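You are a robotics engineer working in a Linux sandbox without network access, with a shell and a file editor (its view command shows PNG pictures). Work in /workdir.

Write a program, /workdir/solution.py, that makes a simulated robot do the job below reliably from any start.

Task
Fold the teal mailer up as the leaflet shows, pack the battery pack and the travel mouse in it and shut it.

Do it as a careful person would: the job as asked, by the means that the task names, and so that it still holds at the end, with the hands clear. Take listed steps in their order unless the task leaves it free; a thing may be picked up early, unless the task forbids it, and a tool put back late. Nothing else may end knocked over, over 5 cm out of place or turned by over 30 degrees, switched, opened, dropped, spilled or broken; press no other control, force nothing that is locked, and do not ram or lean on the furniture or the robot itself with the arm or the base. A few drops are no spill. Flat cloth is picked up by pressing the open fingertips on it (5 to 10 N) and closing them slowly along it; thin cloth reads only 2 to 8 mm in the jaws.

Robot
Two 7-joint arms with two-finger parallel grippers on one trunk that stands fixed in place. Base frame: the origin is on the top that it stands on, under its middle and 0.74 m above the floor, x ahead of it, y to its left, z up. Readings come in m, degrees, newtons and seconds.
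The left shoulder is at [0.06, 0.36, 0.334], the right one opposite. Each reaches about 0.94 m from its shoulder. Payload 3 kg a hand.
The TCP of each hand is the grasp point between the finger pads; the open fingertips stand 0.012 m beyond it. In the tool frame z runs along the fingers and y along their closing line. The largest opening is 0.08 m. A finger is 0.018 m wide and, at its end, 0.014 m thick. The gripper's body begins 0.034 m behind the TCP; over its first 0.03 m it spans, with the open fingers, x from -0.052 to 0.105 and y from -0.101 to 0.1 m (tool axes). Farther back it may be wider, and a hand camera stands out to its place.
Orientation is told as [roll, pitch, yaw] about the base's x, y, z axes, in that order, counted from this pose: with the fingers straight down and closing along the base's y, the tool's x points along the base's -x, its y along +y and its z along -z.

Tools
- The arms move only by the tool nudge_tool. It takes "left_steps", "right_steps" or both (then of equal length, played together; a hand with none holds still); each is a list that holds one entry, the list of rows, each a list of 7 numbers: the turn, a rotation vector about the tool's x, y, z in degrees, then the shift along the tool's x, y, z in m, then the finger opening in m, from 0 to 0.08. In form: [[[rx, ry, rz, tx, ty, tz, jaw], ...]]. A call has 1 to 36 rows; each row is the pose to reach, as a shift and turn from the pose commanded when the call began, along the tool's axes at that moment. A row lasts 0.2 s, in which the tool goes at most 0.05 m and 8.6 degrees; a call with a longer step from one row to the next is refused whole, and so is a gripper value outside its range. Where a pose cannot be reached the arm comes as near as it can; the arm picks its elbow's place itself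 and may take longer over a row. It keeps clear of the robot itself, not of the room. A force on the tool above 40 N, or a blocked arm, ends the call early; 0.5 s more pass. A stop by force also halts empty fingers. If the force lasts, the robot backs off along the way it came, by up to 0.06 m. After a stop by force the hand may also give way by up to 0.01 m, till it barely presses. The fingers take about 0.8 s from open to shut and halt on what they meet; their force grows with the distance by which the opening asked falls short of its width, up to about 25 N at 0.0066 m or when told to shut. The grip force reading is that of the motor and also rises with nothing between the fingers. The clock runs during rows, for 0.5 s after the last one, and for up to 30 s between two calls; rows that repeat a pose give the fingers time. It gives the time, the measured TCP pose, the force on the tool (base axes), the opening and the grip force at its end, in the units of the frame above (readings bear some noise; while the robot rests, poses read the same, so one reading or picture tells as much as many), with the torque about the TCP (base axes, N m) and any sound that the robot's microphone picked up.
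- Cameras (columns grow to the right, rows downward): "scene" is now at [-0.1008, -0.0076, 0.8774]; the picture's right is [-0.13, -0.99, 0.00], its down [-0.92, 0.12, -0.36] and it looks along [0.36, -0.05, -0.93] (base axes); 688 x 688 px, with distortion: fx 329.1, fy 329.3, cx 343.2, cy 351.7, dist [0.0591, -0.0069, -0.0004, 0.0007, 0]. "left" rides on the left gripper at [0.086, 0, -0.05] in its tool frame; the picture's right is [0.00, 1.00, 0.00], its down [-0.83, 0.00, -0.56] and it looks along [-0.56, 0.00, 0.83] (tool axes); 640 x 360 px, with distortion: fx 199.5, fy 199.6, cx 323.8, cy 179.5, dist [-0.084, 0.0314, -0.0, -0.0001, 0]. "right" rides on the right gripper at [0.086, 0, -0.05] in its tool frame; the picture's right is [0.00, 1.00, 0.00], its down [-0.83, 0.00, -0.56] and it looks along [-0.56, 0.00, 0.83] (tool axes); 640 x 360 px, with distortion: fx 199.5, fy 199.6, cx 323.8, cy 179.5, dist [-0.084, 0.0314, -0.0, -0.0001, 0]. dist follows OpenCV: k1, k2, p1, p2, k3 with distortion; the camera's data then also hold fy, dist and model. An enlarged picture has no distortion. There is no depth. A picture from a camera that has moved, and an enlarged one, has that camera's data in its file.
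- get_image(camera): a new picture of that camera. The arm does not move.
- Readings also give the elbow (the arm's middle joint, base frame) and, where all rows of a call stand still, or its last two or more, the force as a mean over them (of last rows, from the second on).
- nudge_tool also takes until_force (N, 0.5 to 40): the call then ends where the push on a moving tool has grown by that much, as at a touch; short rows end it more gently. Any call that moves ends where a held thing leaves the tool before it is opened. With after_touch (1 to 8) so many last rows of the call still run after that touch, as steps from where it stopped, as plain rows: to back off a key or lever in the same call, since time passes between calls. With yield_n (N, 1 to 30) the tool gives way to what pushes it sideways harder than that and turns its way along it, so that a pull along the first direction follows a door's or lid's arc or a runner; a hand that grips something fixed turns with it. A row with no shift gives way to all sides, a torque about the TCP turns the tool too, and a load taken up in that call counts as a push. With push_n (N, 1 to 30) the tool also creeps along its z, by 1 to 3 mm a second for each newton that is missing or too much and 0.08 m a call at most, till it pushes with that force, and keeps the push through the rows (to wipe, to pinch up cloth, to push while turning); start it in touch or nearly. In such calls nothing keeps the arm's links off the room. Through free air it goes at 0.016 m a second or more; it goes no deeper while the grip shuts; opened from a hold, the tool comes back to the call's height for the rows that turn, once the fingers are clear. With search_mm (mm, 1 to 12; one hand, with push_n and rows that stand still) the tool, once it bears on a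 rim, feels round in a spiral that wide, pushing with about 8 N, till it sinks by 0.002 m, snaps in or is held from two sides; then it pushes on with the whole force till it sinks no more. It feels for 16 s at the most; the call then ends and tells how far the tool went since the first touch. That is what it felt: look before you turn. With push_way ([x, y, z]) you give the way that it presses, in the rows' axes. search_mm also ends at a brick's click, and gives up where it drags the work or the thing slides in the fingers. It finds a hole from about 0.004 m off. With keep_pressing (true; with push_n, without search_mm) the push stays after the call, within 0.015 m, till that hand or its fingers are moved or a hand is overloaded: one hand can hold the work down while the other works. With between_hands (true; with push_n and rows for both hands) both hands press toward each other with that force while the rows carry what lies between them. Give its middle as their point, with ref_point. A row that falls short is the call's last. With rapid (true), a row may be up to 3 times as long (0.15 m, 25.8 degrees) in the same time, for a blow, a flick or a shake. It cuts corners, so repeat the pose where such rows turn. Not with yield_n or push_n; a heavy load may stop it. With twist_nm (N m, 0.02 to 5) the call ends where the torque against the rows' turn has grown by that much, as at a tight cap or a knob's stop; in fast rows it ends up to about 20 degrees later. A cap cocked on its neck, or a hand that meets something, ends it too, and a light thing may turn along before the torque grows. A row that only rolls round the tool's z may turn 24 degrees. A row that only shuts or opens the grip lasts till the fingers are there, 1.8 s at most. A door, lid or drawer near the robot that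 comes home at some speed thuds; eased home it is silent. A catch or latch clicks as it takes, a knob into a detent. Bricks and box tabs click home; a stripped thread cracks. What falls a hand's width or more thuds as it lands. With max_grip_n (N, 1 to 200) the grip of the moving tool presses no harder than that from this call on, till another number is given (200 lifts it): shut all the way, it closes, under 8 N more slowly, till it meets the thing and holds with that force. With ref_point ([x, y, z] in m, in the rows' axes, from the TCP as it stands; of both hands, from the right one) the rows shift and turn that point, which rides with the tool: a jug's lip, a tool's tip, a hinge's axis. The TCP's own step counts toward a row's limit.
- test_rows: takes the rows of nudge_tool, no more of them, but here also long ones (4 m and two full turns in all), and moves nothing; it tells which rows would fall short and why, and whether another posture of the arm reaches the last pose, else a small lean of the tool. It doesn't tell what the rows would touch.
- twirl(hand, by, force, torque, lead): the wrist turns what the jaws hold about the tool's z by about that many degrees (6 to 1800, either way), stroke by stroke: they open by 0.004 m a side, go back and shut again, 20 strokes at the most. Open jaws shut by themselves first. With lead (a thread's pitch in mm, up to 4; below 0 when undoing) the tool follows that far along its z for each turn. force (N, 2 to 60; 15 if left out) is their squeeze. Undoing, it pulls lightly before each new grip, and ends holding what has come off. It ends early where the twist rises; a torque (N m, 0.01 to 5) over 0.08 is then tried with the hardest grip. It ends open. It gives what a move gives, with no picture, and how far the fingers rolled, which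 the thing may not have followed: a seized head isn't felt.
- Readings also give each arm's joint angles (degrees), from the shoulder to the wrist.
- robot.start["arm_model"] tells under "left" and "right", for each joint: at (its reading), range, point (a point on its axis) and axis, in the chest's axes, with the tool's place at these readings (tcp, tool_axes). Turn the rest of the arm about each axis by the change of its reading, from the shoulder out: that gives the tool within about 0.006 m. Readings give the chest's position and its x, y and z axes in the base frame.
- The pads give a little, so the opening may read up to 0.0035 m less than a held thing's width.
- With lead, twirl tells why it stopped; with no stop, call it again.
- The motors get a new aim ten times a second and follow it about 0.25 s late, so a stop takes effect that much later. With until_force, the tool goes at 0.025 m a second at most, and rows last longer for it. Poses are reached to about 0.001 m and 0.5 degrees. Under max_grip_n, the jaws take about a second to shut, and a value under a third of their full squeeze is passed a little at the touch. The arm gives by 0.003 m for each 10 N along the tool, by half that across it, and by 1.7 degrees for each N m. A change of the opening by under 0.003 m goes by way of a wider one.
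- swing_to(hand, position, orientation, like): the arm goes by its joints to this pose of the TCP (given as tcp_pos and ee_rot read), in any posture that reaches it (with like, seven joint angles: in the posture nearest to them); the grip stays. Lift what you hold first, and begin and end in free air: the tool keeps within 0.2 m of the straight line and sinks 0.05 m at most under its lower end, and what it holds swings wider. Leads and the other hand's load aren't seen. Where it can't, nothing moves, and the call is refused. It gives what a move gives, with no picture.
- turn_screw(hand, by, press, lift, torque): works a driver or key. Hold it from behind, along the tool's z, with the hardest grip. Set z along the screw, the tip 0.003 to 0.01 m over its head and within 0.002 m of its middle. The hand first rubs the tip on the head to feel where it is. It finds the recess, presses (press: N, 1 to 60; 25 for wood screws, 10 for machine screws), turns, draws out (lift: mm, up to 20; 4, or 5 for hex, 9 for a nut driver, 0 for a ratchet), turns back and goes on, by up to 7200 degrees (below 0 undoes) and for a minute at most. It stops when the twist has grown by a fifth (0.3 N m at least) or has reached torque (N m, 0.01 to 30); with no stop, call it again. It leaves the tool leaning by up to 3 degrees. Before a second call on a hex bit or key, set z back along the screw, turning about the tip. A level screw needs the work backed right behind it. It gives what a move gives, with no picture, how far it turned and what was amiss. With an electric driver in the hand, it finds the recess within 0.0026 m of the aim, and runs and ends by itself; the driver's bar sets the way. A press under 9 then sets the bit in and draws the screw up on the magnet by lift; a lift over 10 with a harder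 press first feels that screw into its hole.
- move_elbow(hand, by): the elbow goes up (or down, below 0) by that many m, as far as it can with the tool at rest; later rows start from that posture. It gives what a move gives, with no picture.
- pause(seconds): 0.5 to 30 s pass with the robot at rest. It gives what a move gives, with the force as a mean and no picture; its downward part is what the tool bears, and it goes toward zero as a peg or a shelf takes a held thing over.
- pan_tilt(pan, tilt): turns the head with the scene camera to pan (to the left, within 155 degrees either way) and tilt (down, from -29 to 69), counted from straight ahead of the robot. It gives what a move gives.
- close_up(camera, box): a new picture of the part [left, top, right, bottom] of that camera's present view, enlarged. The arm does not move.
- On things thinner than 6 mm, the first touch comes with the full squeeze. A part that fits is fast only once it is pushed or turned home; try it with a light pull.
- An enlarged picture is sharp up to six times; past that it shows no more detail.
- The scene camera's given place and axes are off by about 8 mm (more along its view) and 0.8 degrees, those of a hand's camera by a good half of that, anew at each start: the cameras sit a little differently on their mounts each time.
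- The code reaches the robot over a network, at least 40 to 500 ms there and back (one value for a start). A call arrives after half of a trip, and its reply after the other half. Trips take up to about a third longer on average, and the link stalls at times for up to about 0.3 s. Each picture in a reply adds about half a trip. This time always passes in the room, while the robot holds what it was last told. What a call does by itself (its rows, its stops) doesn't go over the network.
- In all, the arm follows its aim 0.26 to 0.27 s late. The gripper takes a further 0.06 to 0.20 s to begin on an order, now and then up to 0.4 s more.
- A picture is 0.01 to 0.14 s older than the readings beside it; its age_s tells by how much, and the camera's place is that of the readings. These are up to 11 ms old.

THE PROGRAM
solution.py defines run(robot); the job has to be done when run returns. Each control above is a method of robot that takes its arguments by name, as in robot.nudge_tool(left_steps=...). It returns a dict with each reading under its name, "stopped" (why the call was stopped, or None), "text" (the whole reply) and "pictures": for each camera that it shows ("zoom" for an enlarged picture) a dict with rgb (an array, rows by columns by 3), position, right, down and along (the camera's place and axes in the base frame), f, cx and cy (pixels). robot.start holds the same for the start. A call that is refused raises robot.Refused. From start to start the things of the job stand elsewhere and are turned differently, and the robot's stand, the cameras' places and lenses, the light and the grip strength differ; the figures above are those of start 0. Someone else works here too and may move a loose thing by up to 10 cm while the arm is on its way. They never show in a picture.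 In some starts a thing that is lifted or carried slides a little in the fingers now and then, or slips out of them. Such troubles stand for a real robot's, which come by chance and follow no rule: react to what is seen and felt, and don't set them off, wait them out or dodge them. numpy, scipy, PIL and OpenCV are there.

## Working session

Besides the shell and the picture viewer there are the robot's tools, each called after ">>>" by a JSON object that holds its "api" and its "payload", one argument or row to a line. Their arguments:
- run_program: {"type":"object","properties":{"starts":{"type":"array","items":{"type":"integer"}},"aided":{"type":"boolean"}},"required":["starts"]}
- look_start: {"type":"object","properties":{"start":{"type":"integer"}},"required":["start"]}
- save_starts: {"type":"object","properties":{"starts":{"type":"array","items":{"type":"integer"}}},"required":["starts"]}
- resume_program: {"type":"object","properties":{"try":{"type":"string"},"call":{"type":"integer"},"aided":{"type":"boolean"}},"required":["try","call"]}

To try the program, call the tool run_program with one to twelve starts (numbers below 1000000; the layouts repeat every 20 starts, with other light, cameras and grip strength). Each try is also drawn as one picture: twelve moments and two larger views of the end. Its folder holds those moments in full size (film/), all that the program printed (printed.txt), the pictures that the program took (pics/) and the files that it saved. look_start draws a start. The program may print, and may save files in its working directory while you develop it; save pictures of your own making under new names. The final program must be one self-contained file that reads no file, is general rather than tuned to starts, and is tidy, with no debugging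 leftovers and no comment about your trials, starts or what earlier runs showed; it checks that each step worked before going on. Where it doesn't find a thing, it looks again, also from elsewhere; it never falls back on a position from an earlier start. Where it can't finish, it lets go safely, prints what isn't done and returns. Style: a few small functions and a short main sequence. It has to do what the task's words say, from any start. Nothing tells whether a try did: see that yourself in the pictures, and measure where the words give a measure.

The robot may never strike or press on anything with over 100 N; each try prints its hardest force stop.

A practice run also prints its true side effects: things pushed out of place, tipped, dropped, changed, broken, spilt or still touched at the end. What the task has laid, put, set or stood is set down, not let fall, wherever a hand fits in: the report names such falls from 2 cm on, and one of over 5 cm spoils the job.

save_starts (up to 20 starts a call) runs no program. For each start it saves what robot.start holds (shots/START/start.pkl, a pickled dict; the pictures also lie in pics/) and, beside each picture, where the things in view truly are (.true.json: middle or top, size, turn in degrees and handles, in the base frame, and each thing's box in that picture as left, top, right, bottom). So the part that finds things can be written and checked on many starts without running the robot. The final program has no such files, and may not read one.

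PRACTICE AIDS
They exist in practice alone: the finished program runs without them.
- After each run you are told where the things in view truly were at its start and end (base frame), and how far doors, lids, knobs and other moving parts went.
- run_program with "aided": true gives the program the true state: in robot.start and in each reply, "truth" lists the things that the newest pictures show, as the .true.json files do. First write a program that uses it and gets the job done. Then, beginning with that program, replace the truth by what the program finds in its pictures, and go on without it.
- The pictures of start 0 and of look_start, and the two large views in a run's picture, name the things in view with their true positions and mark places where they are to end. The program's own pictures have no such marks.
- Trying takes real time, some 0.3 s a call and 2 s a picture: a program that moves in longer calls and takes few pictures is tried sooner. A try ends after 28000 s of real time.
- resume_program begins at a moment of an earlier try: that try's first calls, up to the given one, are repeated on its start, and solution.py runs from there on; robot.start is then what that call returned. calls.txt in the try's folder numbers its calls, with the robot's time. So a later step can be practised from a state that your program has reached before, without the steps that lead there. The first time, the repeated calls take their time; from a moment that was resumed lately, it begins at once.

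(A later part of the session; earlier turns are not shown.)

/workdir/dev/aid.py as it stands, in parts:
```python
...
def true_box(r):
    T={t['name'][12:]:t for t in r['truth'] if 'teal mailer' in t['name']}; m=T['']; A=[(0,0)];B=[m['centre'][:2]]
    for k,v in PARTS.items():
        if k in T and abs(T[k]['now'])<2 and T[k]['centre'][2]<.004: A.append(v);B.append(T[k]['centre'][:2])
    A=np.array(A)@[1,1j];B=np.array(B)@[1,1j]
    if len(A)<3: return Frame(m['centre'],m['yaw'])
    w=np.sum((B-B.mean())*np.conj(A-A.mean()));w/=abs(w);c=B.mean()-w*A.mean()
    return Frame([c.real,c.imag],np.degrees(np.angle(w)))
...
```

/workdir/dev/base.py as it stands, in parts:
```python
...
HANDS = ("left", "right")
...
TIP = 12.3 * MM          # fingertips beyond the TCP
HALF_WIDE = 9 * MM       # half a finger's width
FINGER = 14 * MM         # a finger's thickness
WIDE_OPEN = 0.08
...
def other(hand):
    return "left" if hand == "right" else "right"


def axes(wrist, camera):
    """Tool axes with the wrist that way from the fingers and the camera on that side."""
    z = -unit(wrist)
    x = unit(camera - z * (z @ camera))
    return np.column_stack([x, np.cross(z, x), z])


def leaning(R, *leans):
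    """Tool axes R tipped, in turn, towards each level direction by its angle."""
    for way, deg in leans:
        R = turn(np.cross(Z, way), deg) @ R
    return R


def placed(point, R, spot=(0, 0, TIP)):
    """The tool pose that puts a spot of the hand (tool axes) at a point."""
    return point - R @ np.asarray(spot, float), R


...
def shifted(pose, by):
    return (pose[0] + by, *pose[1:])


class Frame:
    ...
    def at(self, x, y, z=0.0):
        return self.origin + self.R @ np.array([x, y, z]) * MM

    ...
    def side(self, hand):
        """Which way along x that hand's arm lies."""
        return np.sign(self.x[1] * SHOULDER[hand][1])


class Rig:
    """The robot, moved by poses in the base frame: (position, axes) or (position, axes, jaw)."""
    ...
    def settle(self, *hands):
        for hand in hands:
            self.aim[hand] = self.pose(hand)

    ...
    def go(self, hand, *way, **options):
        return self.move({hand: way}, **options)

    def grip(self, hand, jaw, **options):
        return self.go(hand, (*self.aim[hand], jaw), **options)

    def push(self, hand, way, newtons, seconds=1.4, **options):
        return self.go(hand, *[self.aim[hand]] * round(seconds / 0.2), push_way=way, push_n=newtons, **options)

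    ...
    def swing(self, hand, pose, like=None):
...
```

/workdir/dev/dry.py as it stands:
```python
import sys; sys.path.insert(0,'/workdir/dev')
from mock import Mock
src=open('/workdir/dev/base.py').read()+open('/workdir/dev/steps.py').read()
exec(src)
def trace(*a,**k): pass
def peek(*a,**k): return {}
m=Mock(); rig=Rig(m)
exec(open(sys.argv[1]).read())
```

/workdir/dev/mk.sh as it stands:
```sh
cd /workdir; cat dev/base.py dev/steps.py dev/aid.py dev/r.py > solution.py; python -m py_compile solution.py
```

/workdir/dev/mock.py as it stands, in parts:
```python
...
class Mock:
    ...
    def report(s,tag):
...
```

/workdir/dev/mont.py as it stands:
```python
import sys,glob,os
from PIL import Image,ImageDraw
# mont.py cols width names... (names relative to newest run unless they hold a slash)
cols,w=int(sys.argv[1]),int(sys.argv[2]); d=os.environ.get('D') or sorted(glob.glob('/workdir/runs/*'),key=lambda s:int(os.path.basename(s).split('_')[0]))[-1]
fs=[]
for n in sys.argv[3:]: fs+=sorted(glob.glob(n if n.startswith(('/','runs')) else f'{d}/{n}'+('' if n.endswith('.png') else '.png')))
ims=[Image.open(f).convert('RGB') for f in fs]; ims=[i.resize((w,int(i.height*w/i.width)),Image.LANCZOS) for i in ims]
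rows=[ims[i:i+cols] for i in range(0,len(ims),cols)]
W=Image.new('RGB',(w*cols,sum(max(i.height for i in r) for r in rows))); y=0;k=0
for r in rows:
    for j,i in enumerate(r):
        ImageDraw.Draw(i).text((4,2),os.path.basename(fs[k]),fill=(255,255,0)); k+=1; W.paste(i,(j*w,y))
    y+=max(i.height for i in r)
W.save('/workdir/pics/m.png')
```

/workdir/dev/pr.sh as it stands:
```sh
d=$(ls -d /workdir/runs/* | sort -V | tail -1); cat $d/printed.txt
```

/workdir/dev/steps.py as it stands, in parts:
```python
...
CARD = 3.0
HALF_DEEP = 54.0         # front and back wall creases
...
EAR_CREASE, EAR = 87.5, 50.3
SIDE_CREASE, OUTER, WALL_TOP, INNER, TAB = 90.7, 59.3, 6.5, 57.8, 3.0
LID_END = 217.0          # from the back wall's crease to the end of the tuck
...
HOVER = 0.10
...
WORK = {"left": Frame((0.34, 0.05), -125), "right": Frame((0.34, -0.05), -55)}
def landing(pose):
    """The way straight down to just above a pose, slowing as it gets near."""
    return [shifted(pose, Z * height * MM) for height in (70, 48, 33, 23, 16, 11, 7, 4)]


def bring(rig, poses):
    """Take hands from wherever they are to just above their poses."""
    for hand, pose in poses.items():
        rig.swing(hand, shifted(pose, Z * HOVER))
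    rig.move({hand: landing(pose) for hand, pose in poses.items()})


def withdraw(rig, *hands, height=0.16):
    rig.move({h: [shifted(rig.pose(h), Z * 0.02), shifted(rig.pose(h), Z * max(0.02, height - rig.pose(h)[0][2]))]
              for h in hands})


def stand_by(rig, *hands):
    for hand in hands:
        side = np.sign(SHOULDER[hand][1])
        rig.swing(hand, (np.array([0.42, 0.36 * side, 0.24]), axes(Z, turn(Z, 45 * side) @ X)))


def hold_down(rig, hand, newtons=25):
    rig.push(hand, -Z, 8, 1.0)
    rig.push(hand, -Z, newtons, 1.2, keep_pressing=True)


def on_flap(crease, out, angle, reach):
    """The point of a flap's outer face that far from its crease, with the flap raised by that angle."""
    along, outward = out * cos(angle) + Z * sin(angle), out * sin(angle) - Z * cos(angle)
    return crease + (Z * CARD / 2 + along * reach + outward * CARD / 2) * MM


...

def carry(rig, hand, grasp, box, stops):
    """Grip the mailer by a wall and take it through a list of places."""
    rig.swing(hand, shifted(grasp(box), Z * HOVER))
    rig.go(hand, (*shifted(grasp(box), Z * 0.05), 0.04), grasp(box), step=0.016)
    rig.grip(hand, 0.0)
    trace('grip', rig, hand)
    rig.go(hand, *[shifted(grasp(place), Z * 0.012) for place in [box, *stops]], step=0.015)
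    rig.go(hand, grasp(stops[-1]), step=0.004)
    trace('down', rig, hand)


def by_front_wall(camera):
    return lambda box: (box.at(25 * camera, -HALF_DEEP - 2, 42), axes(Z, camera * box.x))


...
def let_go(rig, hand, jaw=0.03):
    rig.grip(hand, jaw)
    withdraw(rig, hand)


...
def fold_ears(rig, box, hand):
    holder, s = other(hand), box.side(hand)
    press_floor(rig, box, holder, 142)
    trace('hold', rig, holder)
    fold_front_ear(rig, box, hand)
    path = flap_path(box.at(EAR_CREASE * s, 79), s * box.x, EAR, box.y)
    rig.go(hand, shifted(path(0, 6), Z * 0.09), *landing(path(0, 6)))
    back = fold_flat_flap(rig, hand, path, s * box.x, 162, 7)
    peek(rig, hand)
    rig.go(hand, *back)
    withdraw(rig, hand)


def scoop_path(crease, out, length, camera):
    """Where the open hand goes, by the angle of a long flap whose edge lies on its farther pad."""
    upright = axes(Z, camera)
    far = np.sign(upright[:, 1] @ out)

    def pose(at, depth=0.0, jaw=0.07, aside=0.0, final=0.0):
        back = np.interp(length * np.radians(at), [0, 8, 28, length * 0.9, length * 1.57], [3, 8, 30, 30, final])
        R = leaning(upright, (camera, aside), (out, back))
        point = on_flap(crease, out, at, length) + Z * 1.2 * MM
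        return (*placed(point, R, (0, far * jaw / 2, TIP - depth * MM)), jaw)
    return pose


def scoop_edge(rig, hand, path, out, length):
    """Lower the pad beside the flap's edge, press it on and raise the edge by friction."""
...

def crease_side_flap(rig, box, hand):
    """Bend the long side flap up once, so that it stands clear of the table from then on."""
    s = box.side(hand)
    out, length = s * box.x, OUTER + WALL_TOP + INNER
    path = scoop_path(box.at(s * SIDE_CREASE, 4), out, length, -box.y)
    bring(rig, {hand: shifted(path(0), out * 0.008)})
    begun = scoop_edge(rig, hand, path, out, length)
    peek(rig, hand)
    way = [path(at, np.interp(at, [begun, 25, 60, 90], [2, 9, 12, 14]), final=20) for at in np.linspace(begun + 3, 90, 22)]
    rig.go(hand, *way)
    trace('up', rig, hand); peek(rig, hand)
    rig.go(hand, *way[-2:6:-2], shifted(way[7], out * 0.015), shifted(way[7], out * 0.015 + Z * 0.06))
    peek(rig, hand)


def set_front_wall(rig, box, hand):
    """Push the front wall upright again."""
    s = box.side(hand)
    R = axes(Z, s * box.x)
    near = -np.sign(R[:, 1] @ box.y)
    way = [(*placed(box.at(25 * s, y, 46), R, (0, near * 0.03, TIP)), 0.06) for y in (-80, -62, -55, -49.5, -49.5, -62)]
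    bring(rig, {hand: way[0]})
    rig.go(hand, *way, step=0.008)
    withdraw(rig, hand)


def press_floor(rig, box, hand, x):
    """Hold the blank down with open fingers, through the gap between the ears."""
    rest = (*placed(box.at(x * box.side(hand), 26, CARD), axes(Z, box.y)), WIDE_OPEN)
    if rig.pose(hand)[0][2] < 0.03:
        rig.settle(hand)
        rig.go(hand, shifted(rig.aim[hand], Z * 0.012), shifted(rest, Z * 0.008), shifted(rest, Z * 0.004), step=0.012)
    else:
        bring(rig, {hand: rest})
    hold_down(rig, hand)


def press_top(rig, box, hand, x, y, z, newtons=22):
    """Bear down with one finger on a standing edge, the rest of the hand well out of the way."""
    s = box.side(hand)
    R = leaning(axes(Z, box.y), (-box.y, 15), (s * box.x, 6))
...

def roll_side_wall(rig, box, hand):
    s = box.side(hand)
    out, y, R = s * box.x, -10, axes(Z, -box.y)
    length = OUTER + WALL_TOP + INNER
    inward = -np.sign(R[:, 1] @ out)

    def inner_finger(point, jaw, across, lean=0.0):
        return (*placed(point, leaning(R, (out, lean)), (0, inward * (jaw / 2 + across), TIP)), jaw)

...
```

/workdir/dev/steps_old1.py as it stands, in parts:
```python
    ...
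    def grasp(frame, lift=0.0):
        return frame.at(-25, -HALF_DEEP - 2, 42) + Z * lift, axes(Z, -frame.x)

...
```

>>> {"api": "run_program", "payload": {
  "starts": [0],
  "aided": true
}}

```text
start 0: the program ran to its end; ended at 347 s after 133 calls; force stops 0; side effects: mailer left front ear is still touched; kitting bench is still touched; picture: runs/045_start0/film.png
truly, at the start (base frame, m): teal mailer middle [0.306, -0.037, 0.002], turned 110.0 degrees; battery pack middle [0.272, 0.32, 0.008], turned -108.0 degrees; teal mailer inside top [0.302, -0.038, 0.003], turned 110.0 degrees; travel mouse middle [0.305, -0.38, 0.013], turned 96.0 degrees; teal mailer right front ear middle [0.346, 0.095, 0.002], turned to -0.0 degrees (shut 90.0, open 0.0); teal mailer front wall middle [0.384, -0.009, 0.002], turned to 0.0 degrees (shut 90.0, open 0.0); teal mailer left inner wall middle [0.369, -0.212, 0.002], turned to 0.0 degrees (shut 90.0, open 0.0); teal mailer right wall top middle [0.254, 0.107, 0.002], turned to 0.0 degrees (shut 90.0, open 0.0); teal mailer right inner wall middle [0.243, 0.138, 0.002], turned to 0.0 degrees (shut 90.0, open 0.0); teal mailer right outer wall middle [0.265, 0.076, 0.002], turned to -0.0 degrees (shut 90.0, open 0.0); teal mailer left wall top middle [0.358, -0.181, 0.002], turned to 0.0 degrees (shut 90.0, open 0.0); teal mailer left front ear middle [0.421, -0.114, 0.002], turned to -0.0 degrees (shut 90.0, open 0.0); teal mailer left outer wall middle [0.347, -0.15, 0.002], turned to -0.0 degrees (shut 90.0, open 0.0)
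truly, at the end (base frame, m): teal mailer middle [0.287, 0.214, 0.002], turned -151.0 degrees; battery pack middle [0.272, 0.32, 0.008], turned -108.0 degrees; teal mailer inside top [0.289, 0.211, 0.003], turned -151.0 degrees; travel mouse middle [0.305, -0.38, 0.013], turned 96.0 degrees; teal mailer left front ear middle [0.348, 0.287, 0.032], turned to 87.2 degrees (shut 90.0, open 0.0); teal mailer left outer wall middle [0.392, 0.273, 0.002], turned to 0.1 degrees (shut 90.0, open 0.0); teal mailer left back ear middle [0.393, 0.206, 0.038], turned to 87.6 degrees (shut 90.0, open 0.0); teal mailer left wall top middle [0.42, 0.29, 0.002], turned to 0.3 degrees (shut 90.0, open 0.0); teal mailer front wall middle [0.259, 0.264, 0.031], turned to 84.0 degrees (shut 90.0, open 0.0); teal mailer back wall middle [0.324, 0.148, 0.021], turned to 41.7 degrees (shut 90.0, open 0.0); teal mailer left inner wall middle [0.449, 0.305, 0.002], turned to 0.1 degrees (shut 90.0, open 0.0); teal mailer right lid wing middle [0.263, 0.052, 0.084], turned to 13.9 degrees (shut 90.0, open 0.0); teal mailer left lid wing middle [0.44, 0.148, 0.08], turned to 0.8 degrees (shut 90.0, open 0.0); teal mailer right front ear middle [0.193, 0.2, 0.032], turned to 86.7 degrees (shut 90.0, open 0.0); teal mailer lid middle [0.352, 0.098, 0.08], turned to 6.4 degrees (shut 90.0, open 0.0); teal mailer right back ear middle [0.239, 0.119, 0.038], turned to 87.3 degrees (shut 90.0, open 0.0)
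truly, parts that move: teal mailer right front ear turns from 90 (shut) to 0 (open) degrees: -0 at the start, -14.6 to 162.6 on the way, 86.7 at the end; teal mailer front wall turns from 90 (shut) to 0 (open) degrees: 0 at the start, 0 to 141.9 on the way, 84 at the end; teal mailer left inner wall turns from 90 (shut) to 0 (open) degrees: 0 at the start, 0 to 0.9 on the way, 0.1 at the end; teal mailer right wall top turns from 90 (shut) to 0 (open) degrees: 0 at the start, -0.8 to 1.9 on the way, 1 at the end; teal mailer right inner wall turns from 90 (shut) to 0 (open) degrees: 0 at the start, 0 to 1.2 on the way, 1 at the end; teal mailer right outer wall turns from 90 (shut) to 0 (open) degrees: -0 at the start, -0.4 to 23.4 on the way, 8.4 at the end; teal mailer left wall top turns from 90 (shut) to 0 (open) degrees: 0 at the start, -0.2 to 0.9 on the way, 0.3 at the end; teal mailer left front ear turns from 90 (shut) to 0 (open) degrees: -0 at the start, -14.6 to 161.6 on the way, 87.2 at the end
0. 0. 0.] F[-0.2, -0.1, 0.0] g0.07 q[  4  18  12 142  42  38 -57]
  p13 l FW=75 LBE=88 LFE=86 RBE=88 RFE=87  @[0.341, 0.052, 0.002] -126.0 tilt0
up t=253 l p[0.3794, 0.0964, 0.1367] d[ 1.  -0.9  0. ] F[0.3, 0.0, 0.1] g0.07 q[ 15   1  21 151  37  34 -32]
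  p14 l FW=75 LBE=88 LFE=86 RBE=88 RFE=87  @[0.341, 0.052, 0.002] -126.0 tilt0
  p15 l FW=75 LFE=86 RBE=88 RFE=87  @[0.341, 0.053, 0.002] -126.0 tilt0
  p16 s FW=75 LBE=88 LFE=86 RBE=88 RFE=87  @[0.341, 0.052, 0.002] -126.0 tilt0
low t=285 l p[0.5537, -0.0693, 0.0132] d[-0.9  0.5 -0.1] F[-0.8, 0.2, -0.2] g0.0701 q[ 39  47   2  97  -2  39 -84]
push t=288 l p[0.5478, -0.0636, 0.0138] d[0. 0. 0.] F[4.4, -0.8, -0.2] g0.0707 q[ 39  46   2 100  -2  37 -83]
lifted t=292 l p[0.5522, -0.0687, 0.0556] d[0. 0. 0.] F[1.7, -1.1, -1.1] g0.0705 q[ 38  60   3  64   0  87 -85]
raised t=298 l p[0.3574, 0.0725, 0.2086] d[0.6 1.  1.3] F[1.5, -0.5, 0.2] g0.0704 q[ 37 -12   8 152   3  39 -84]
pressed t=305 l p[0.379, 0.0488, 0.2103] d[0. 0. 0.] F[0.9, 0.4, 7.3] g0.0028 q[  40   -4   -6  145   47   51 -126]
  p17 s BW=88 FW=85 LBE=88 lid=13 RBE=88 RFE=87 TF=-10  @[0.34, 0.054, 0.002] -125.0 tilt0
  p18 r BW=88 FW=85 LBE=88 lid=13 RBE=88 RFE=87 TF=-10  @[0.34, 0.054, 0.002] -125.0 tilt0
ear t=316 r p[0.2929, -0.0822, 0.0625] d[0. 0. 0.] F[-5.9, -11.8, 0.9] g0.08 q[ 20  11  25 157 -81  19 -23]
  p19 r BW=45 LBE=88 LFE=86 lid=14 RBE=87 RLW=14 ROW=12 TF=13  @[0.298, 0.196, 0.02] -142.0 tilt12
ear2 t=323 r p[0.2914, -0.0765, 0.0198] d[0. 0. 0.] F[2.8, -6.3, 20.2] g0.0798 q[ 22  21  22 151 -91  21 -13]
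  p20 r BW=42 FW=84 LBE=88 LFE=86 lid=13 RBE=87 RLW=14 ROW=23 TF=26  @[0.298, 0.222, 0.043] -141.0 tilt24
  p21 r BW=42 FW=84 LBE=88 LFE=86 lid=6 RBE=87 RFE=87 RLW=14 ROW=8 TF=10  @[0.287, 0.215, 0.002] -151.0 tilt0
  p22 s BW=42 LBE=88 LFE=86 lid=6 RBE=87 RFE=87 RLW=14 ROW=8 TF=10  @[0.287, 0.215, 0.002] -151.0 tilt0
90 t=338 l p[0.3744, 0.2758, 0.1232] d[-0.6  0.6 -0.2] F[-0.3, 0.6, 0.2] g0.0002 q[-11 -12  30 169  16  22 -57]
  p23 l BW=42 FW=84 LBE=88 LFE=86 lid=6 RBE=87 RLW=14 TF=10  @[0.287, 0.215, 0.002] -151.0 tilt0
over t=343 l p[0.3413, 0.2581, 0.0752] d[-1.4  0.8  0.6] F[-0.6, 0.3, 0.1] g0.0599 q[-13  -1  35 173   6   8 -45]
  p24 l BW=42 FW=84 LBE=88 LFE=86 lid=6 RBE=87 RFE=87 RLW=14  @[0.287, 0.215, 0.002] -151.0 tilt0
145 t=347 l p[0.3469, 0.2606, 0.0403] d[-1.2  0.3  0.7] F[0.7, 0.2, -0.1] g0.033 q[  0  11   7 168 -44   2 -10]
  p25 l BW=42 FW=84 LBE=88 LFE=87 lid=6 RBE=87 RFE=87 RLW=14  @[0.287, 0.214, 0.002] -151.0 tilt0
```

```bash
cd /workdir; sh dev/pr.sh | head -42 | cut -c1-190; python dev/mont.py 3 620 p13 p14 p18 p19 p17 p16; grep -n "" runs/045_start0/calls.txt | sed -n '55,125p' | cut -c1-60 | awk '{printf "%s; ", $0}' | cut -c1-3500
```

```text
  p01 s   @[0.306, -0.037, 0.002] 110.0 tilt0
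push t=28 l p[0.4108, 0.0308, 0.0131] d[0. 0. 0.] F[10.2, 2.7, -0.4] g0.0 q[  41   28    1  138   -4   13 -113]
lifted t=33 l p[0.4038, 0.0319, 0.0437] d[0. 0. 0.] F[7.0, 2.1, -0.1] g0.0 q[  -5   31   40  145   -3    5 -125]
folded t=37 l p[0.3248, 0.0016, 0.0402] d[3.1 1.3 6.5] F[11.1, 7.3, 18.2] g0.0 q[  -8   35   49  144    2   20 -124]
  p02 l FW=141 LFE=-13 RFE=-13  @[0.306, -0.037, 0.002] 110.0 tilt0
held t=64 l p[0.3246, 0.0014, 0.0393] d[2.9 1.1 5.6] F[11.4, 6.0, 16.0] g0.0 q[  -8   36   49  144    2   19 -124]
  p03 s FW=85  @[0.305, -0.037, 0.002] 110.0 tilt0
grip t=80 r p[0.3662, -0.0427, 0.0413] d[-0.1 -0.5 -0.7] F[0.6, 0.2, 0.0] g0.0029 q[ 42  20   3 147  -5  13 -60]
down t=90 r p[0.2797, -0.0621, 0.0426] d[-0.1 -0.5  0.6] F[-0.6, 0.5, 0.0] g0.0029 q[ 81  16 -20 158  34   9  84]
  p04 s FW=85  @[0.339, -0.052, 0.002] -55.0 tilt0
hold t=110 l p[0.278, 0.0791, 0.0151] d[0. 0. 0.] F[-5.0, 5.7, 23.7] g0.0796 q[ 51  19   0 160  -3   0 -91]
peg t=124 r p[0.3435, -0.1183, 0.0285] d[-0.6  1.   0.3] F[-0.1, 0.4, -0.8] g0.0 q[ -22   31   50  149  -46   31 -129]
  p05 r FW=75 RFE=163  @[0.339, -0.052, 0.002] -55.0 tilt0
push t=137 r p[0.4866, -0.1276, 0.0126] d[0. 0. 0.] F[4.2, -5.8, -0.7] g0.0 q[ -6  34  28 134 -45  21 -64]
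lifted t=141 r p[0.4866, -0.1209, 0.0392] d[0. 0. 0.] F[1.7, -3.3, 1.5] g0.0 q[-17  39  42 124 -24  47 -85]
folded t=146 r p[0.4389, -0.0548, 0.0254] d[-1.5  1.5  0.3] F[0.4, -0.4, 0.9] g0.0 q[-10  38  41 131 -26  31 -75]
  p06 r RBE=165 RFE=87  @[0.34, -0.052, 0.002] -55.0 tilt0
  p07 s FW=75 RBE=88 RFE=87  @[0.34, -0.052, 0.002] -55.0 tilt0
grip t=165 r p[0.3088, -0.1052, 0.0416] d[ 0.6 -0.5 -0.4] F[0.2, 0.0, 1.6] g0.0028 q[ 44  13   1 162  -2   5 -78]
down t=170 r p[0.2809, 0.0627, 0.0418] d[ 1.1  1.1 -0.2] F[0.1, 0.0, -0.3] g0.0028 q[ 74  23 -10 140  13  17  -2]
  p08 s FW=85 RBE=88 RFE=87  @[0.339, 0.052, 0.002] -125.0 tilt0
hold t=184 r p[0.2788, -0.0786, 0.0151] d[0. 0. 0.] F[-4.0, -3.7, 24.5] g0.0801 q[ 52  19   0 160   0   0 -92]
peg t=197 l p[0.3456, 0.1191, 0.0283] d[0.6 0.4 0.1] F[0.4, 0.3, -0.4] g0.0 q[ -21   31   50  148  -46   32 -130]
  p09 l FW=75 LFE=161 RBE=88 RFE=87  @[0.34, 0.052, 0.002] -125.0 tilt0
push t=210 l p[0.4879, 0.1254, 0.0123] d[0. 0. 0.] F[3.3, 5.2, -0.6] g0.0 q[ -5  34  28 134 -45  22 -64]
lifted t=215 l p[0.4861, 0.116, 0.0389] d[0. 0. 0.] F[0.5, 0.4, -0.9] g0.0 q[-16  39  41 124 -24  47 -85]
folded t=219 l p[0.4406, 0.0549, 0.0248] d[-0.1  0.1 -0.3] F[0.3, 0.5, 0.8] g0.0 q[-10  38  41 131 -26  31 -76]
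  p10 l LBE=165 LFE=86 RBE=88 RFE=87  @[0.34, 0.051, 0.002] -126.0 tilt0
  p11 s FW=75 LBE=88 LFE=86 RBE=88 RFE=87  @[0.34, 0.052, 0.002] -126.0 tilt0
  p12 s FW=75 LBE=88 LFE=86 RBE=88 RFE=87  @[0.341, 0.052, 0.002] -126.0 tilt0
low t=240 l p[0.4534, 0.2028, 0.015] d[ 0.3  0.8 -0.4] F[-0.8, -0.2, -0.3] g0.07 q[ 28  24  -3 147  23  11 -33]
push t=243 l p[0.4483, 0.1949, 0.0157] d[0. 0. 0.] F[2.5, 3.7, 0.3] g0.071 q[ 29  23  -3 148  23  10 -32]
lifted t=247 l p[0.4442, 0.1895, 0.0606] d[0. 0. 0.] F[-0.2, -0.1, 0.0] g0.07 q[  4  18  12 142  42  38 -57]
  p13 l FW=75 LBE=88 LFE=86 RBE=88 RFE=87  @[0.341, 0.052, 0.002] -126.0 tilt0
up t=253 l p[0.3794, 0.0964, 0.1367] d[ 1.  -0.9  0. ] F[0.3, 0.0, 0.1] g0.07 q[ 15   1  21 151  37  34 -32]
  p14 l FW=75 LBE=88 LFE=86 RBE=88 RFE=87  @[0.341, 0.052, 0.002] -126.0 tilt0
  p15 l FW=75 LFE=86 RBE=88 RFE=87  @[0.341, 0.053, 0.002] -126.0 tilt0
  p16 s FW=75 LBE=88 LFE=86 RBE=88 RFE=87  @[0.341, 0.052, 0.002] -126.0 tilt0
low t=285 l p[0.5537, -0.0693, 0.0132] d[-0.9  0.5 -0.1] F[-0.8, 0.2, -0.2] g0.0701 q[ 39  47   2  97  -2  39 -84]
push t=288 l p[0.5478, -0.0636, 0.0138] d[0. 0. 0.] F[4.4, -0.8, -0.2] g0.0707 q[ 39  46   2 100  -2  37 -83]
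lifted t=292 l p[0.5522, -0.0687, 0.0556] d[0. 0. 0.] F[1.7, -1.1, -1.1] g0.0705 q[ 38  60   3  64   0  87 -85]
raised t=298 l p[0.3574, 0.0725, 0.2086] d[0.6 1.  1.3] F[1.5, -0.5, 0.2] g0.0704 q[ 37 -12   8 152   3  39 -84]
55:55 171.1 s nudge_tool; 56:56 173.0 s nudge_tool; 57:57 173.2 s get_image; 58:58 177.0 s swing_to; 59:59 179.7 s nudge_tool; 60:60 181.7 s nudge_tool; 61:61 183.8 s nudge_tool; 62:62 187.9 s swing_to; 63:63 189.8 s nudge_tool; 64:64 197.4 s nudge_tool; 65:65 197.7 s get_image; 66:66 202.7 s nudge_tool; 67:67 205.9 s nudge_tool; 68:68 208.2 s nudge_tool; 69:69 210.4 s nudge_tool; 70:70 214.7 s nudge_tool; 71:71 219.2 s nudge_tool; 72:72 219.5 s get_image; 73:73 222.1 s nudge_tool; 74:74 223.8 s nudge_tool; 75:75 224.1 s get_image; 76:76 226.9 s nudge_tool; 77:77 228.8 s nudge_tool; 78:78 230.8 s nudge_tool; 79:79 231.1 s get_image; 80:80 234.7 s swing_to; 81:81 237.3 s nudge_tool; 82:82 239.1 s nudge_tool; 83:83 240.1 s nudge_tool; 84:84 243.4 s nudge_tool; 85:85 246.6 s nudge_tool; 86:86 246.9 s get_image; 87:87 252.6 s nudge_tool; 88:88 252.9 s get_image; 89:89 256.1 s nudge_tool; 90:90 256.4 s get_image; 91:91 258.7 s nudge_tool; 92:92 259.0 s get_image; 93:93 262.5 s swing_to; 94:94 265.2 s nudge_tool; 95:95 267.1 s nudge_tool; 96:96 269.1 s nudge_tool; 97:97 271.3 s swing_to; 98:98 274.0 s nudge_tool; 99:99 276.6 s nudge_tool; 100:100 278.3 s nudge_tool; 101:101 280.9 s swing_to; 102:102 283.4 s nudge_tool; 103:103 285.1 s nudge_tool; 104:104 288.4 s nudge_tool; 105:105 291.6 s nudge_tool; 106:106 298.1 s nudge_tool; 107:107 301.0 s nudge_tool; 108:108 302.2 s nudge_tool; 109:109 304.6 s nudge_tool; 110:110 304.9 s get_image; 111:111 307.4 s nudge_tool; 112:112 307.7 s get_image; 113:113 310.4 s swing_to; 114:114 312.0 s nudge_tool; 115:115 313.3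 s nudge_tool; 116:116 315.8 s nudge_tool; 117:117 316.1 s get_image; 118:118 318.2 s nudge_tool; 119:119 320.5 s nudge_tool; 120:120 322.6 s nudge_tool; 121:121 322.9 s get_image; 122:122 324.9 s nudge_tool; 123:123 326.4 s nudge_tool; 124:124 326.7 s get_image; 125:125 327.4 s get_image; 
```

View /workdir/pics/m.png

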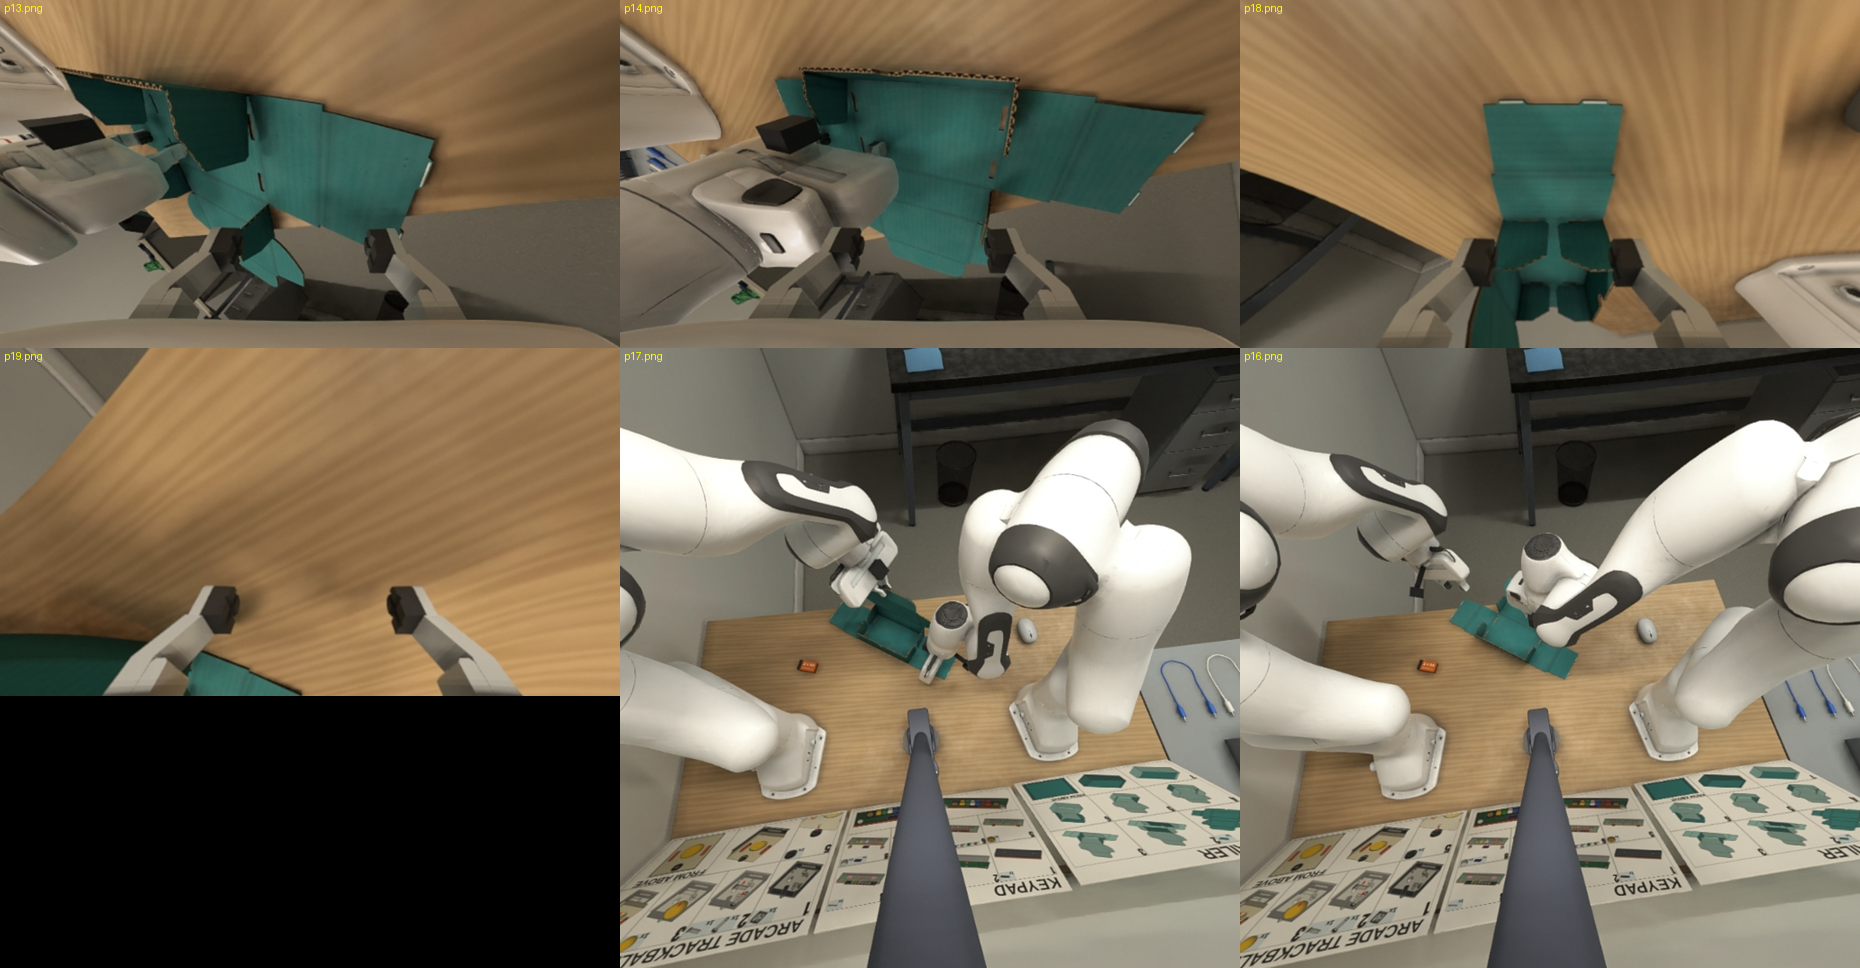

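```bash
cd /workdir
python - <<'E'
s=open('dev/steps.py').read()
a=s.index('def carry('); b=s.index('def by_front_wall(')
s=s[:a]+'''def take(rig, hand, pose):
    """Grip a wall from above."""
    rig.swing(hand, shifted(pose, Z * HOVER))
    rig.go(hand, (*shifted(pose, Z * 0.05), 0.04), pose, step=0.016)
    rig.grip(hand, 0.0)
    trace('grip', rig, hand)


def carry(rig, hand, grasp, box, stops):
    """Grip the mailer by a wall and take it through a list of places."""
    take(rig, hand, grasp(box))
    rig.go(hand, *[shifted(grasp(place), Z * 0.012) for place in [box, *stops]], step=0.015)
    rig.go(hand, grasp(stops[-1]), step=0.004)
    trace('down', rig, hand)


'''+s[b:]
a=s.index('def crease_side_flap('); b=s.index('def scoop_path(')
a=s.index('def crease_side_flap('); b=s.index('def roll_side_wall(')
s=s[:a]+'''def crease_side_flap(rig, box, hand):
    """While the other hand holds the mailer by a wall, get under the long side flap and bend it up once."""
    holder, s = other(hand), box.side(hand)
    out, length = s * box.x, OUTER + WALL_TOP + INNER

    def toe(at):
        R = leaning(axes(Z, -out), (out, np.interp(at, [50, 95], [45, 35])))
        return (*placed(on_flap(box.at(s * SIDE_CREASE, -6), out, at, length - 12), R, (HALF_WIDE, 0, TIP)), 0.0)

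    held, before = rig.aim[holder], shifted(toe(8), out * 0.035)
    rig.swing(hand, shifted(before, Z * HOVER))
    rig.go(hand, *landing(before)[:5], before)
    rig.go(holder, shifted(held, Z * 0.04), step=0.012)
    rig.go(hand, toe(8), step=0.01)
    peek(rig, hand)
    rig.go(holder, shifted(held, Z * 0.004), held, step=0.006)
    rig.push(holder, -Z, 10, keep_pressing=True)
    peek(rig, hand)
    rig.go(hand, *[toe(at) for at in np.linspace(10, 95, 22)])
    trace('up', rig, hand); peek(rig, hand)
    rig.go(hand, *[toe(at) for at in np.linspace(85, 35, 7)], shifted(toe(35), out * 0.03), shifted(toe(35), out * 0.03 + Z * 0.09))
    peek(rig, hand)


def press_floor(rig, box, hand, x, y, jaw):
    """Hold the blank down with open fingers."""
    bring(rig, {hand: (*placed(box.at(x * box.side(hand), y, CARD), axes(Z, box.y)), jaw)})
    hold_down(rig, hand)


def on_top(box, hand, x, y, z):
    """The pose that stands one finger on an upright edge, the rest of the hand well out of the way."""
    s = box.side(hand)
    R = leaning(axes(Z, box.y), (-box.y, 15), (s * box.x, 6))
    inner = -np.sign(R[:, 1] @ box.x * s)
    return (*placed(box.at(s * x, y, z), R, (-HALF_WIDE, inner * (WIDE_OPEN + FINGER) / 2, TIP)), WIDE_OPEN)


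def raise_back_wall(rig, box, hand):
    """Scoop the lid up by its far edge, and hand the back wall over to the other hand, which pins its ear."""
    holder, s = other(hand), box.side(hand)
    path = scoop_path(box.at(-15 * s, HALF_DEEP), box.y, LID_END, s * box.x)
    press_floor(rig, box, holder, 187, -8, 0.036)
    bring(rig, {hand: shifted(path(0), box.y * 0.008)})
    begun = scoop_edge(rig, hand, path, box.y, LID_END)
    rig.go(hand, *[path(at, np.interp(at, [10, 20, 60, 90], [3, 9, 12, 24])) for at in np.linspace(begun + 3, 95, 28)])
    trace('raised', rig, hand)
    rig.go(hand, *[path(95, 24, 0.07 - 0.062 * part, 35 * part) for part in np.linspace(0.1, 1, 10)])
    rig.grip(hand, 0.0)
    rig.push(hand, -Z, 7, keep_pressing=True)
    trace('pressed', rig, hand); peek(rig, holder)
    rig.settle(holder)
    rest = on_top(box, holder, EAR_CREASE, 33, 58)
    rig.go(holder, shifted(rig.aim[holder], Z * 0.01), shifted(rig.aim[holder], Z * 0.07),
           shifted(rest, Z * 0.016 - box.y * 0.015), shifted(rest, Z * 0.008), step=0.012)
    trace('above', rig, holder); peek(rig, holder)
    rig.go(holder, shifted(rest, Z * 0.004), step=0.002)
    rig.push(holder, -Z, 8, 1.4)
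    trace('ear', rig, holder); peek(rig, holder)
    rig.push(holder, -Z, 22, 1.2, keep_pressing=True)
    trace('ear2', rig, holder); peek(rig, holder)
    rig.settle(hand)
    rig.grip(hand, 0.07)
    withdraw(rig, hand, height=0.27)
    peek(rig, holder)


'''+s[b:]
s=s.replace("press_floor(rig, box, holder, 142)","press_floor(rig, box, holder, 142, 26, WIDE_OPEN)")
open('dev/steps.py','w').write(s)
E
cat > dev/d1.py <<'E'
stand_by(rig,*HANDS)
box=WORK['left']
take(rig,'right',by_front_wall(1)(box)); m.report('take')
crease_side_flap(rig,box,'left'); let_go(rig,'right');m.report('crease')
raise_back_wall(rig,box,'left'); m.report('bw')
roll_side_wall(rig,box,'left'); m.report('roll')
E
python dev/dry.py dev/d1.py
cat > dev/r.py <<'E'
def look(rig): return true_box(peek(rig))
def run(robot):
    rig=Rig(robot)
    withdraw(rig,'right'); stand_by(rig,'left'); box=look(rig)
    take(rig,'right',by_front_wall(1)(box))
    crease_side_flap(rig,box,'left'); let_go(rig,'right'); box=look(rig)
    raise_back_wall(rig,box,'left'); box=look(rig)
    roll_side_wall(rig,box,'left')
E
sh dev/mk.sh
```

```text
take       t  12 n5 | l err0 q4<160 q5 0..0 q6 46..46 q7 -135..-135 ey0.36 | r err0 q4<160 q5 -0..-0 q6 17..46 q7 -135..7 ey0.36 gap228
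crease     t  35 n15 | l err0 q4<149 q5 35..51 q6 45..68 q7 22..36 ey0.39 | r err0 q4<142 q5 -0..-0 q6 17..33 q7 7..7 ey0.26 gap36
bw         t  80 n34 | l err0 q4<150 q5 0..50 q6 38..90 q7 -123..-75 ey0.35 | r err0 q4<172 q5 -68..-0 q6 -4..19 q7 -87..-32 ey0.34 gap12
roll       t  97 n39 | l err0 q4<157 q5 -1..36 q6 9..44 q7 -54..4 ey0.35 gap9
```

>>> {"api": "resume_program", "payload": {
  "try": "045_start0",
  "call": 75,
  "aided": true
}}

```text
start 0: the program ran to its end; ended at 333 s after 55 calls; force stops 4, the hardest at 61 N; side effects: mailer right back ear is still touched; mailer lid is still touched; mailer left inner is still touched; picture: runs/046_start0/film.png
truly, at the start (base frame, m): teal mailer middle [0.306, -0.037, 0.002], turned 110.0 degrees; battery pack middle [0.272, 0.32, 0.008], turned -108.0 degrees; teal mailer inside top [0.302, -0.038, 0.003], turned 110.0 degrees; travel mouse middle [0.305, -0.38, 0.013], turned 96.0 degrees; teal mailer right front ear middle [0.346, 0.095, 0.002], turned to -0.0 degrees (shut 90.0, open 0.0); teal mailer front wall middle [0.384, -0.009, 0.002], turned to 0.0 degrees (shut 90.0, open 0.0); teal mailer left inner wall middle [0.369, -0.212, 0.002], turned to 0.0 degrees (shut 90.0, open 0.0); teal mailer right wall top middle [0.254, 0.107, 0.002], turned to 0.0 degrees (shut 90.0, open 0.0); teal mailer right inner wall middle [0.243, 0.138, 0.002], turned to 0.0 degrees (shut 90.0, open 0.0); teal mailer right outer wall middle [0.265, 0.076, 0.002], turned to -0.0 degrees (shut 90.0, open 0.0); teal mailer left wall top middle [0.358, -0.181, 0.002], turned to 0.0 degrees (shut 90.0, open 0.0); teal mailer left front ear middle [0.421, -0.114, 0.002], turned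 to -0.0 degrees (shut 90.0, open 0.0); teal mailer left outer wall middle [0.347, -0.15, 0.002], turned to -0.0 degrees (shut 90.0, open 0.0)
truly, at the end (base frame, m): teal mailer middle [0.321, 0.018, 0.004], turned -120.0 degrees; battery pack middle [0.272, 0.32, 0.008], turned -108.0 degrees; teal mailer inside top [0.325, 0.016, 0.005], turned -120.0 degrees; travel mouse middle [0.305, -0.38, 0.013], turned 96.0 degrees; teal mailer left inner wall middle [0.383, 0.126, 0.094], turned to 8.8 degrees (shut 90.0, open 0.0); teal mailer right back ear middle [0.305, -0.07, 0.029], turned to 99.3 degrees (shut 90.0, open 0.0); teal mailer right outer wall middle [0.262, -0.087, 0.002], turned to 2.0 degrees (shut 90.0, open 0.0); teal mailer left wall top middle [0.38, 0.121, 0.062], turned to 8.3 degrees (shut 90.0, open 0.0); teal mailer right wall top middle [0.245, -0.115, 0.002], turned to 1.1 degrees (shut 90.0, open 0.0); teal mailer right lid wing middle [0.312, -0.096, 0.113], turned to 1.0 degrees (shut 90.0, open 0.0); teal mailer right front ear middle [0.248, -0.044, 0.032], turned to 86.3 degrees (shut 90.0, open 0.0); teal mailer right inner wall middle [0.229, -0.143, 0.003], turned to 0.9 degrees (shut 90.0, open 0.0); teal mailer left lid wing middle [0.412, 0.079, 0.118], turned to 0.1 degrees (shut 90.0, open 0.0); teal mailer left outer wall middle [0.373, 0.108, 0.033], turned to 61.5 degrees (shut 90.0, open 0.0); teal mailer left front ear middle [0.336, 0.111, 0.036], turned to 86.1 degrees (shut 90.0, open 0.0); teal mailer left back ear middle [0.39, 0.079, 0.033], turned to 88.5 degrees (shut 90.0, open 0.0)
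truly, parts that move: teal mailer right front ear turns from 90 (shut) to 0 (open) degrees: -0 at the start, -16.8 to 162.3 on the way, 86.3 at the end; teal mailer front wall turns from 90 (shut) to 0 (open) degrees: 0 at the start, 0 to 142.3 on the way, 84.9 at the end; teal mailer left inner wall turns from 90 (shut) to 0 (open) degrees: 0 at the start, 0 to 10 on the way, 8.8 at the end; teal mailer right wall top turns from 90 (shut) to 0 (open) degrees: 0 at the start, -0.4 to 1.2 on the way, 1.1 at the end; teal mailer right inner wall turns from 90 (shut) to 0 (open) degrees: 0 at the start, 0 to 0.9 on the way, 0.9 at the end; teal mailer right outer wall turns from 90 (shut) to 0 (open) degrees: -0 at the start, -0 to 7.6 on the way, 2 at the end; teal mailer left wall top turns from 90 (shut) to 0 (open) degrees: 0 at the start, -0.2 to 10.3 on the way, 8.3 at the end; teal mailer left front ear turns from 90 (shut) to 0 (open) degrees: -0 at the start, -16.8 to 162.6 on the way, 86.1 at the end
 42  46   3  99  -3  38 -80]
lifted t=288 l p[0.5279, -0.099, 0.0554] d[0. 0. 0.] F[3.6, -1.3, -0.5] g0.0702 q[ 40  60   5  63   0  86 -82]
raised t=294 l p[0.3339, 0.0405, 0.2093] d[1.5 0.5 2. ] F[0.6, -0.6, 0.4] g0.0699 q[ 39 -10  10 151   3  40 -78]
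pressed t=301 l p[0.3562, 0.0171, 0.2102] d[0. 0. 0.] F[1.4, -0.2, 7.5] g0.0027 q[  42   -4   -2  145   50   48 -123]
  p07 r BW=90 FW=85 LBE=87 lid=9 RBE=88 RFE=87 TF=-9  @[0.339, 0.054, 0.002] -125.0 tilt0
above t=305 r p[0.2904, -0.0779, 0.0683] d[-2.1  1.9 -6.9] F[-3.8, 3.1, 1.9] g0.08 q[ 60   8 -13 158 -68  14 -31]
  p08 r BW=89 FW=85 LBE=87 lid=10 RBE=88 RFE=87 TF=-7  @[0.337, 0.055, 0.002] -124.0 tilt0
ear t=309 r p[0.2904, -0.0774, 0.0646] d[0. 0. 0.] F[-4.3, 3.1, 8.4] g0.0796 q[ 60   9 -13 158 -70  13 -29]
  p09 r BW=89 FW=85 LBE=87 lid=9 RBE=89 RFE=87 TF=-7  @[0.337, 0.055, 0.002] -124.0 tilt0
ear2 t=312 r p[0.2909, -0.0752, 0.0599] d[0. 0. 0.] F[-7.7, 3.2, 19.2] g0.0801 q[ 60  11 -14 157 -75  12 -24]
  p10 r BW=91 FW=85 LBE=87 lid=7 RBE=92 RFE=87 TF=-6  @[0.337, 0.054, 0.002] -124.0 tilt0
  p11 r BW=91 FW=85 LBE=87 lid=5 RBE=92 RFE=87 ROW=2  @[0.337, 0.054, 0.004] -124.0 tilt1
  p12 s BW=92 FW=85 LBE=87 lid=5 RBE=92 RFE=87 ROW=2  @[0.337, 0.054, 0.004] -124.0 tilt1
STOP 327.3 stopped in row 20 (left hand): the force on the tool passed its limit at 51 N (the readings are from after the stop); the commanded pose is now the me
90 t=327 l p[0.4028, 0.1682, 0.1294] d[0. 0. 0.] F[1.9, 4.7, 1.0] g0.0 q[ 19  -2  10 158   5  24  -8]
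  p13 l LBE=88 LFE=86 LIW=10 LOW=60 LWT=10 RBE=94 RFE=86 ROW=7  @[0.336, 0.049, 0.013] -123.0 tilt7
STOP 329.5 stopped in row 3 (left hand): the force on the tool passed its limit at 59 N (the readings are from after the stop); the commanded pose is now the mea
over t=330 l p[0.3971, 0.1592, 0.1316] d[0. 0. 0.] F[2.7, 6.8, 2.7] g0.0 q[ 20  -2  11 158   4  24  -5]
  p14 l LBE=88 LFE=86 LIW=8 LOW=62 LWT=8 RBE=96 RFE=86 ROW=8  @[0.332, 0.039, 0.013] -122.0 tilt8
STOP 331.4 stopped in row 2 (left hand): the force on the tool passed its limit at 61 N (the readings are from after the stop); the commanded pose is now the mea
STOP 332.6 stopped in row 3 (left hand): the force on the tool passed its limit at 46 N (the readings are from after the stop); the commanded pose is now the mea
145 t=333 l p[0.3946, 0.1578, 0.1091] d[0. 0. 0.] F[1.0, 3.9, 1.8] g0.0168 q[ 18   2  13 158   4  19  -4]
  p15 l LBE=88 LFE=86 LIW=9 LOW=62 LWT=8 RBE=99 RFE=86 ROW=2  @[0.321, 0.018, 0.004] -120.0 tilt2
```

```bash
cd /workdir; sh dev/pr.sh | head -12 | cut -c1-190; python dev/mont.py 3 620 p02 p03 p04 p08 p10 p13 p11 p14 p15; awk '{printf "%s; ", $0}' runs/046_start0/calls.txt | sed 's/nudge_tool/n/g; s/get_image/I/g; s/swing_to/S/g; s/ s / /g' | rev | cut -c1-800 | rev
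```

```text
  p01 s FW=75 LBE=87 LFE=86 RFE=86  @[0.341, 0.053, 0.002] -125.0 tilt0
grip t=234 r p[0.2819, 0.0647, 0.0418] d[ 1.  -0.2 -0.2] F[-0.1, -0.3, 2.2] g0.0027 q[ 54  23   6 140 -10  17  15]
  p02 l FW=82 LBE=87 LFE=86 RFE=86  @[0.34, 0.053, 0.033] -126.0 tilt8
  p03 l FW=90 LBE=87 LFE=86 LIW=3 LOW=8 LWT=4 RFE=86  @[0.34, 0.053, 0.002] -126.0 tilt0
up t=255 l p[0.3926, 0.1355, 0.1185] d[0.2 0.5 0.8] F[-0.2, 0.4, 0.2] g0.0002 q[-14   8  38 149  46  43  38]
  p04 l FW=90 LBE=87 LFE=89 LIW=6 LOW=89 LWT=7 RBE=88 RFE=86  @[0.34, 0.053, 0.002] -126.0 tilt0
  p05 l FW=90 LBE=87 LFE=86 LOW=44 RBE=88 RFE=86  @[0.34, 0.053, 0.002] -126.0 tilt0
  p06 s FW=85 LBE=87 LFE=86 LOW=44 RBE=88 RFE=86  @[0.34, 0.053, 0.002] -126.0 tilt0
low t=281 l p[0.5309, -0.1007, 0.0138] d[0.5 0.3 0.5] F[-0.4, -0.1, 0.2] g0.0697 q[ 42  48   3  96  -2  39 -80]
push t=285 l p[0.5231, -0.0946, 0.0141] d[0. 0. 0.] F[3.8, -2.3, -0.9] g0.0707 q[ 42  46   3  99  -3  38 -80]
lifted t=288 l p[0.5279, -0.099, 0.0554] d[0. 0. 0.] F[3.6, -1.3, -0.5] g0.0702 q[ 40  60   5  63   0  86 -82]
raised t=294 l p[0.3339, 0.0405, 0.2093] d[1.5 0.5 2. ] F[0.6, -0.6, 0.4] g0.0699 q[ 39 -10  10 151   3  40 -78]bash: rev: command not found
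bash: rev: command not found
```

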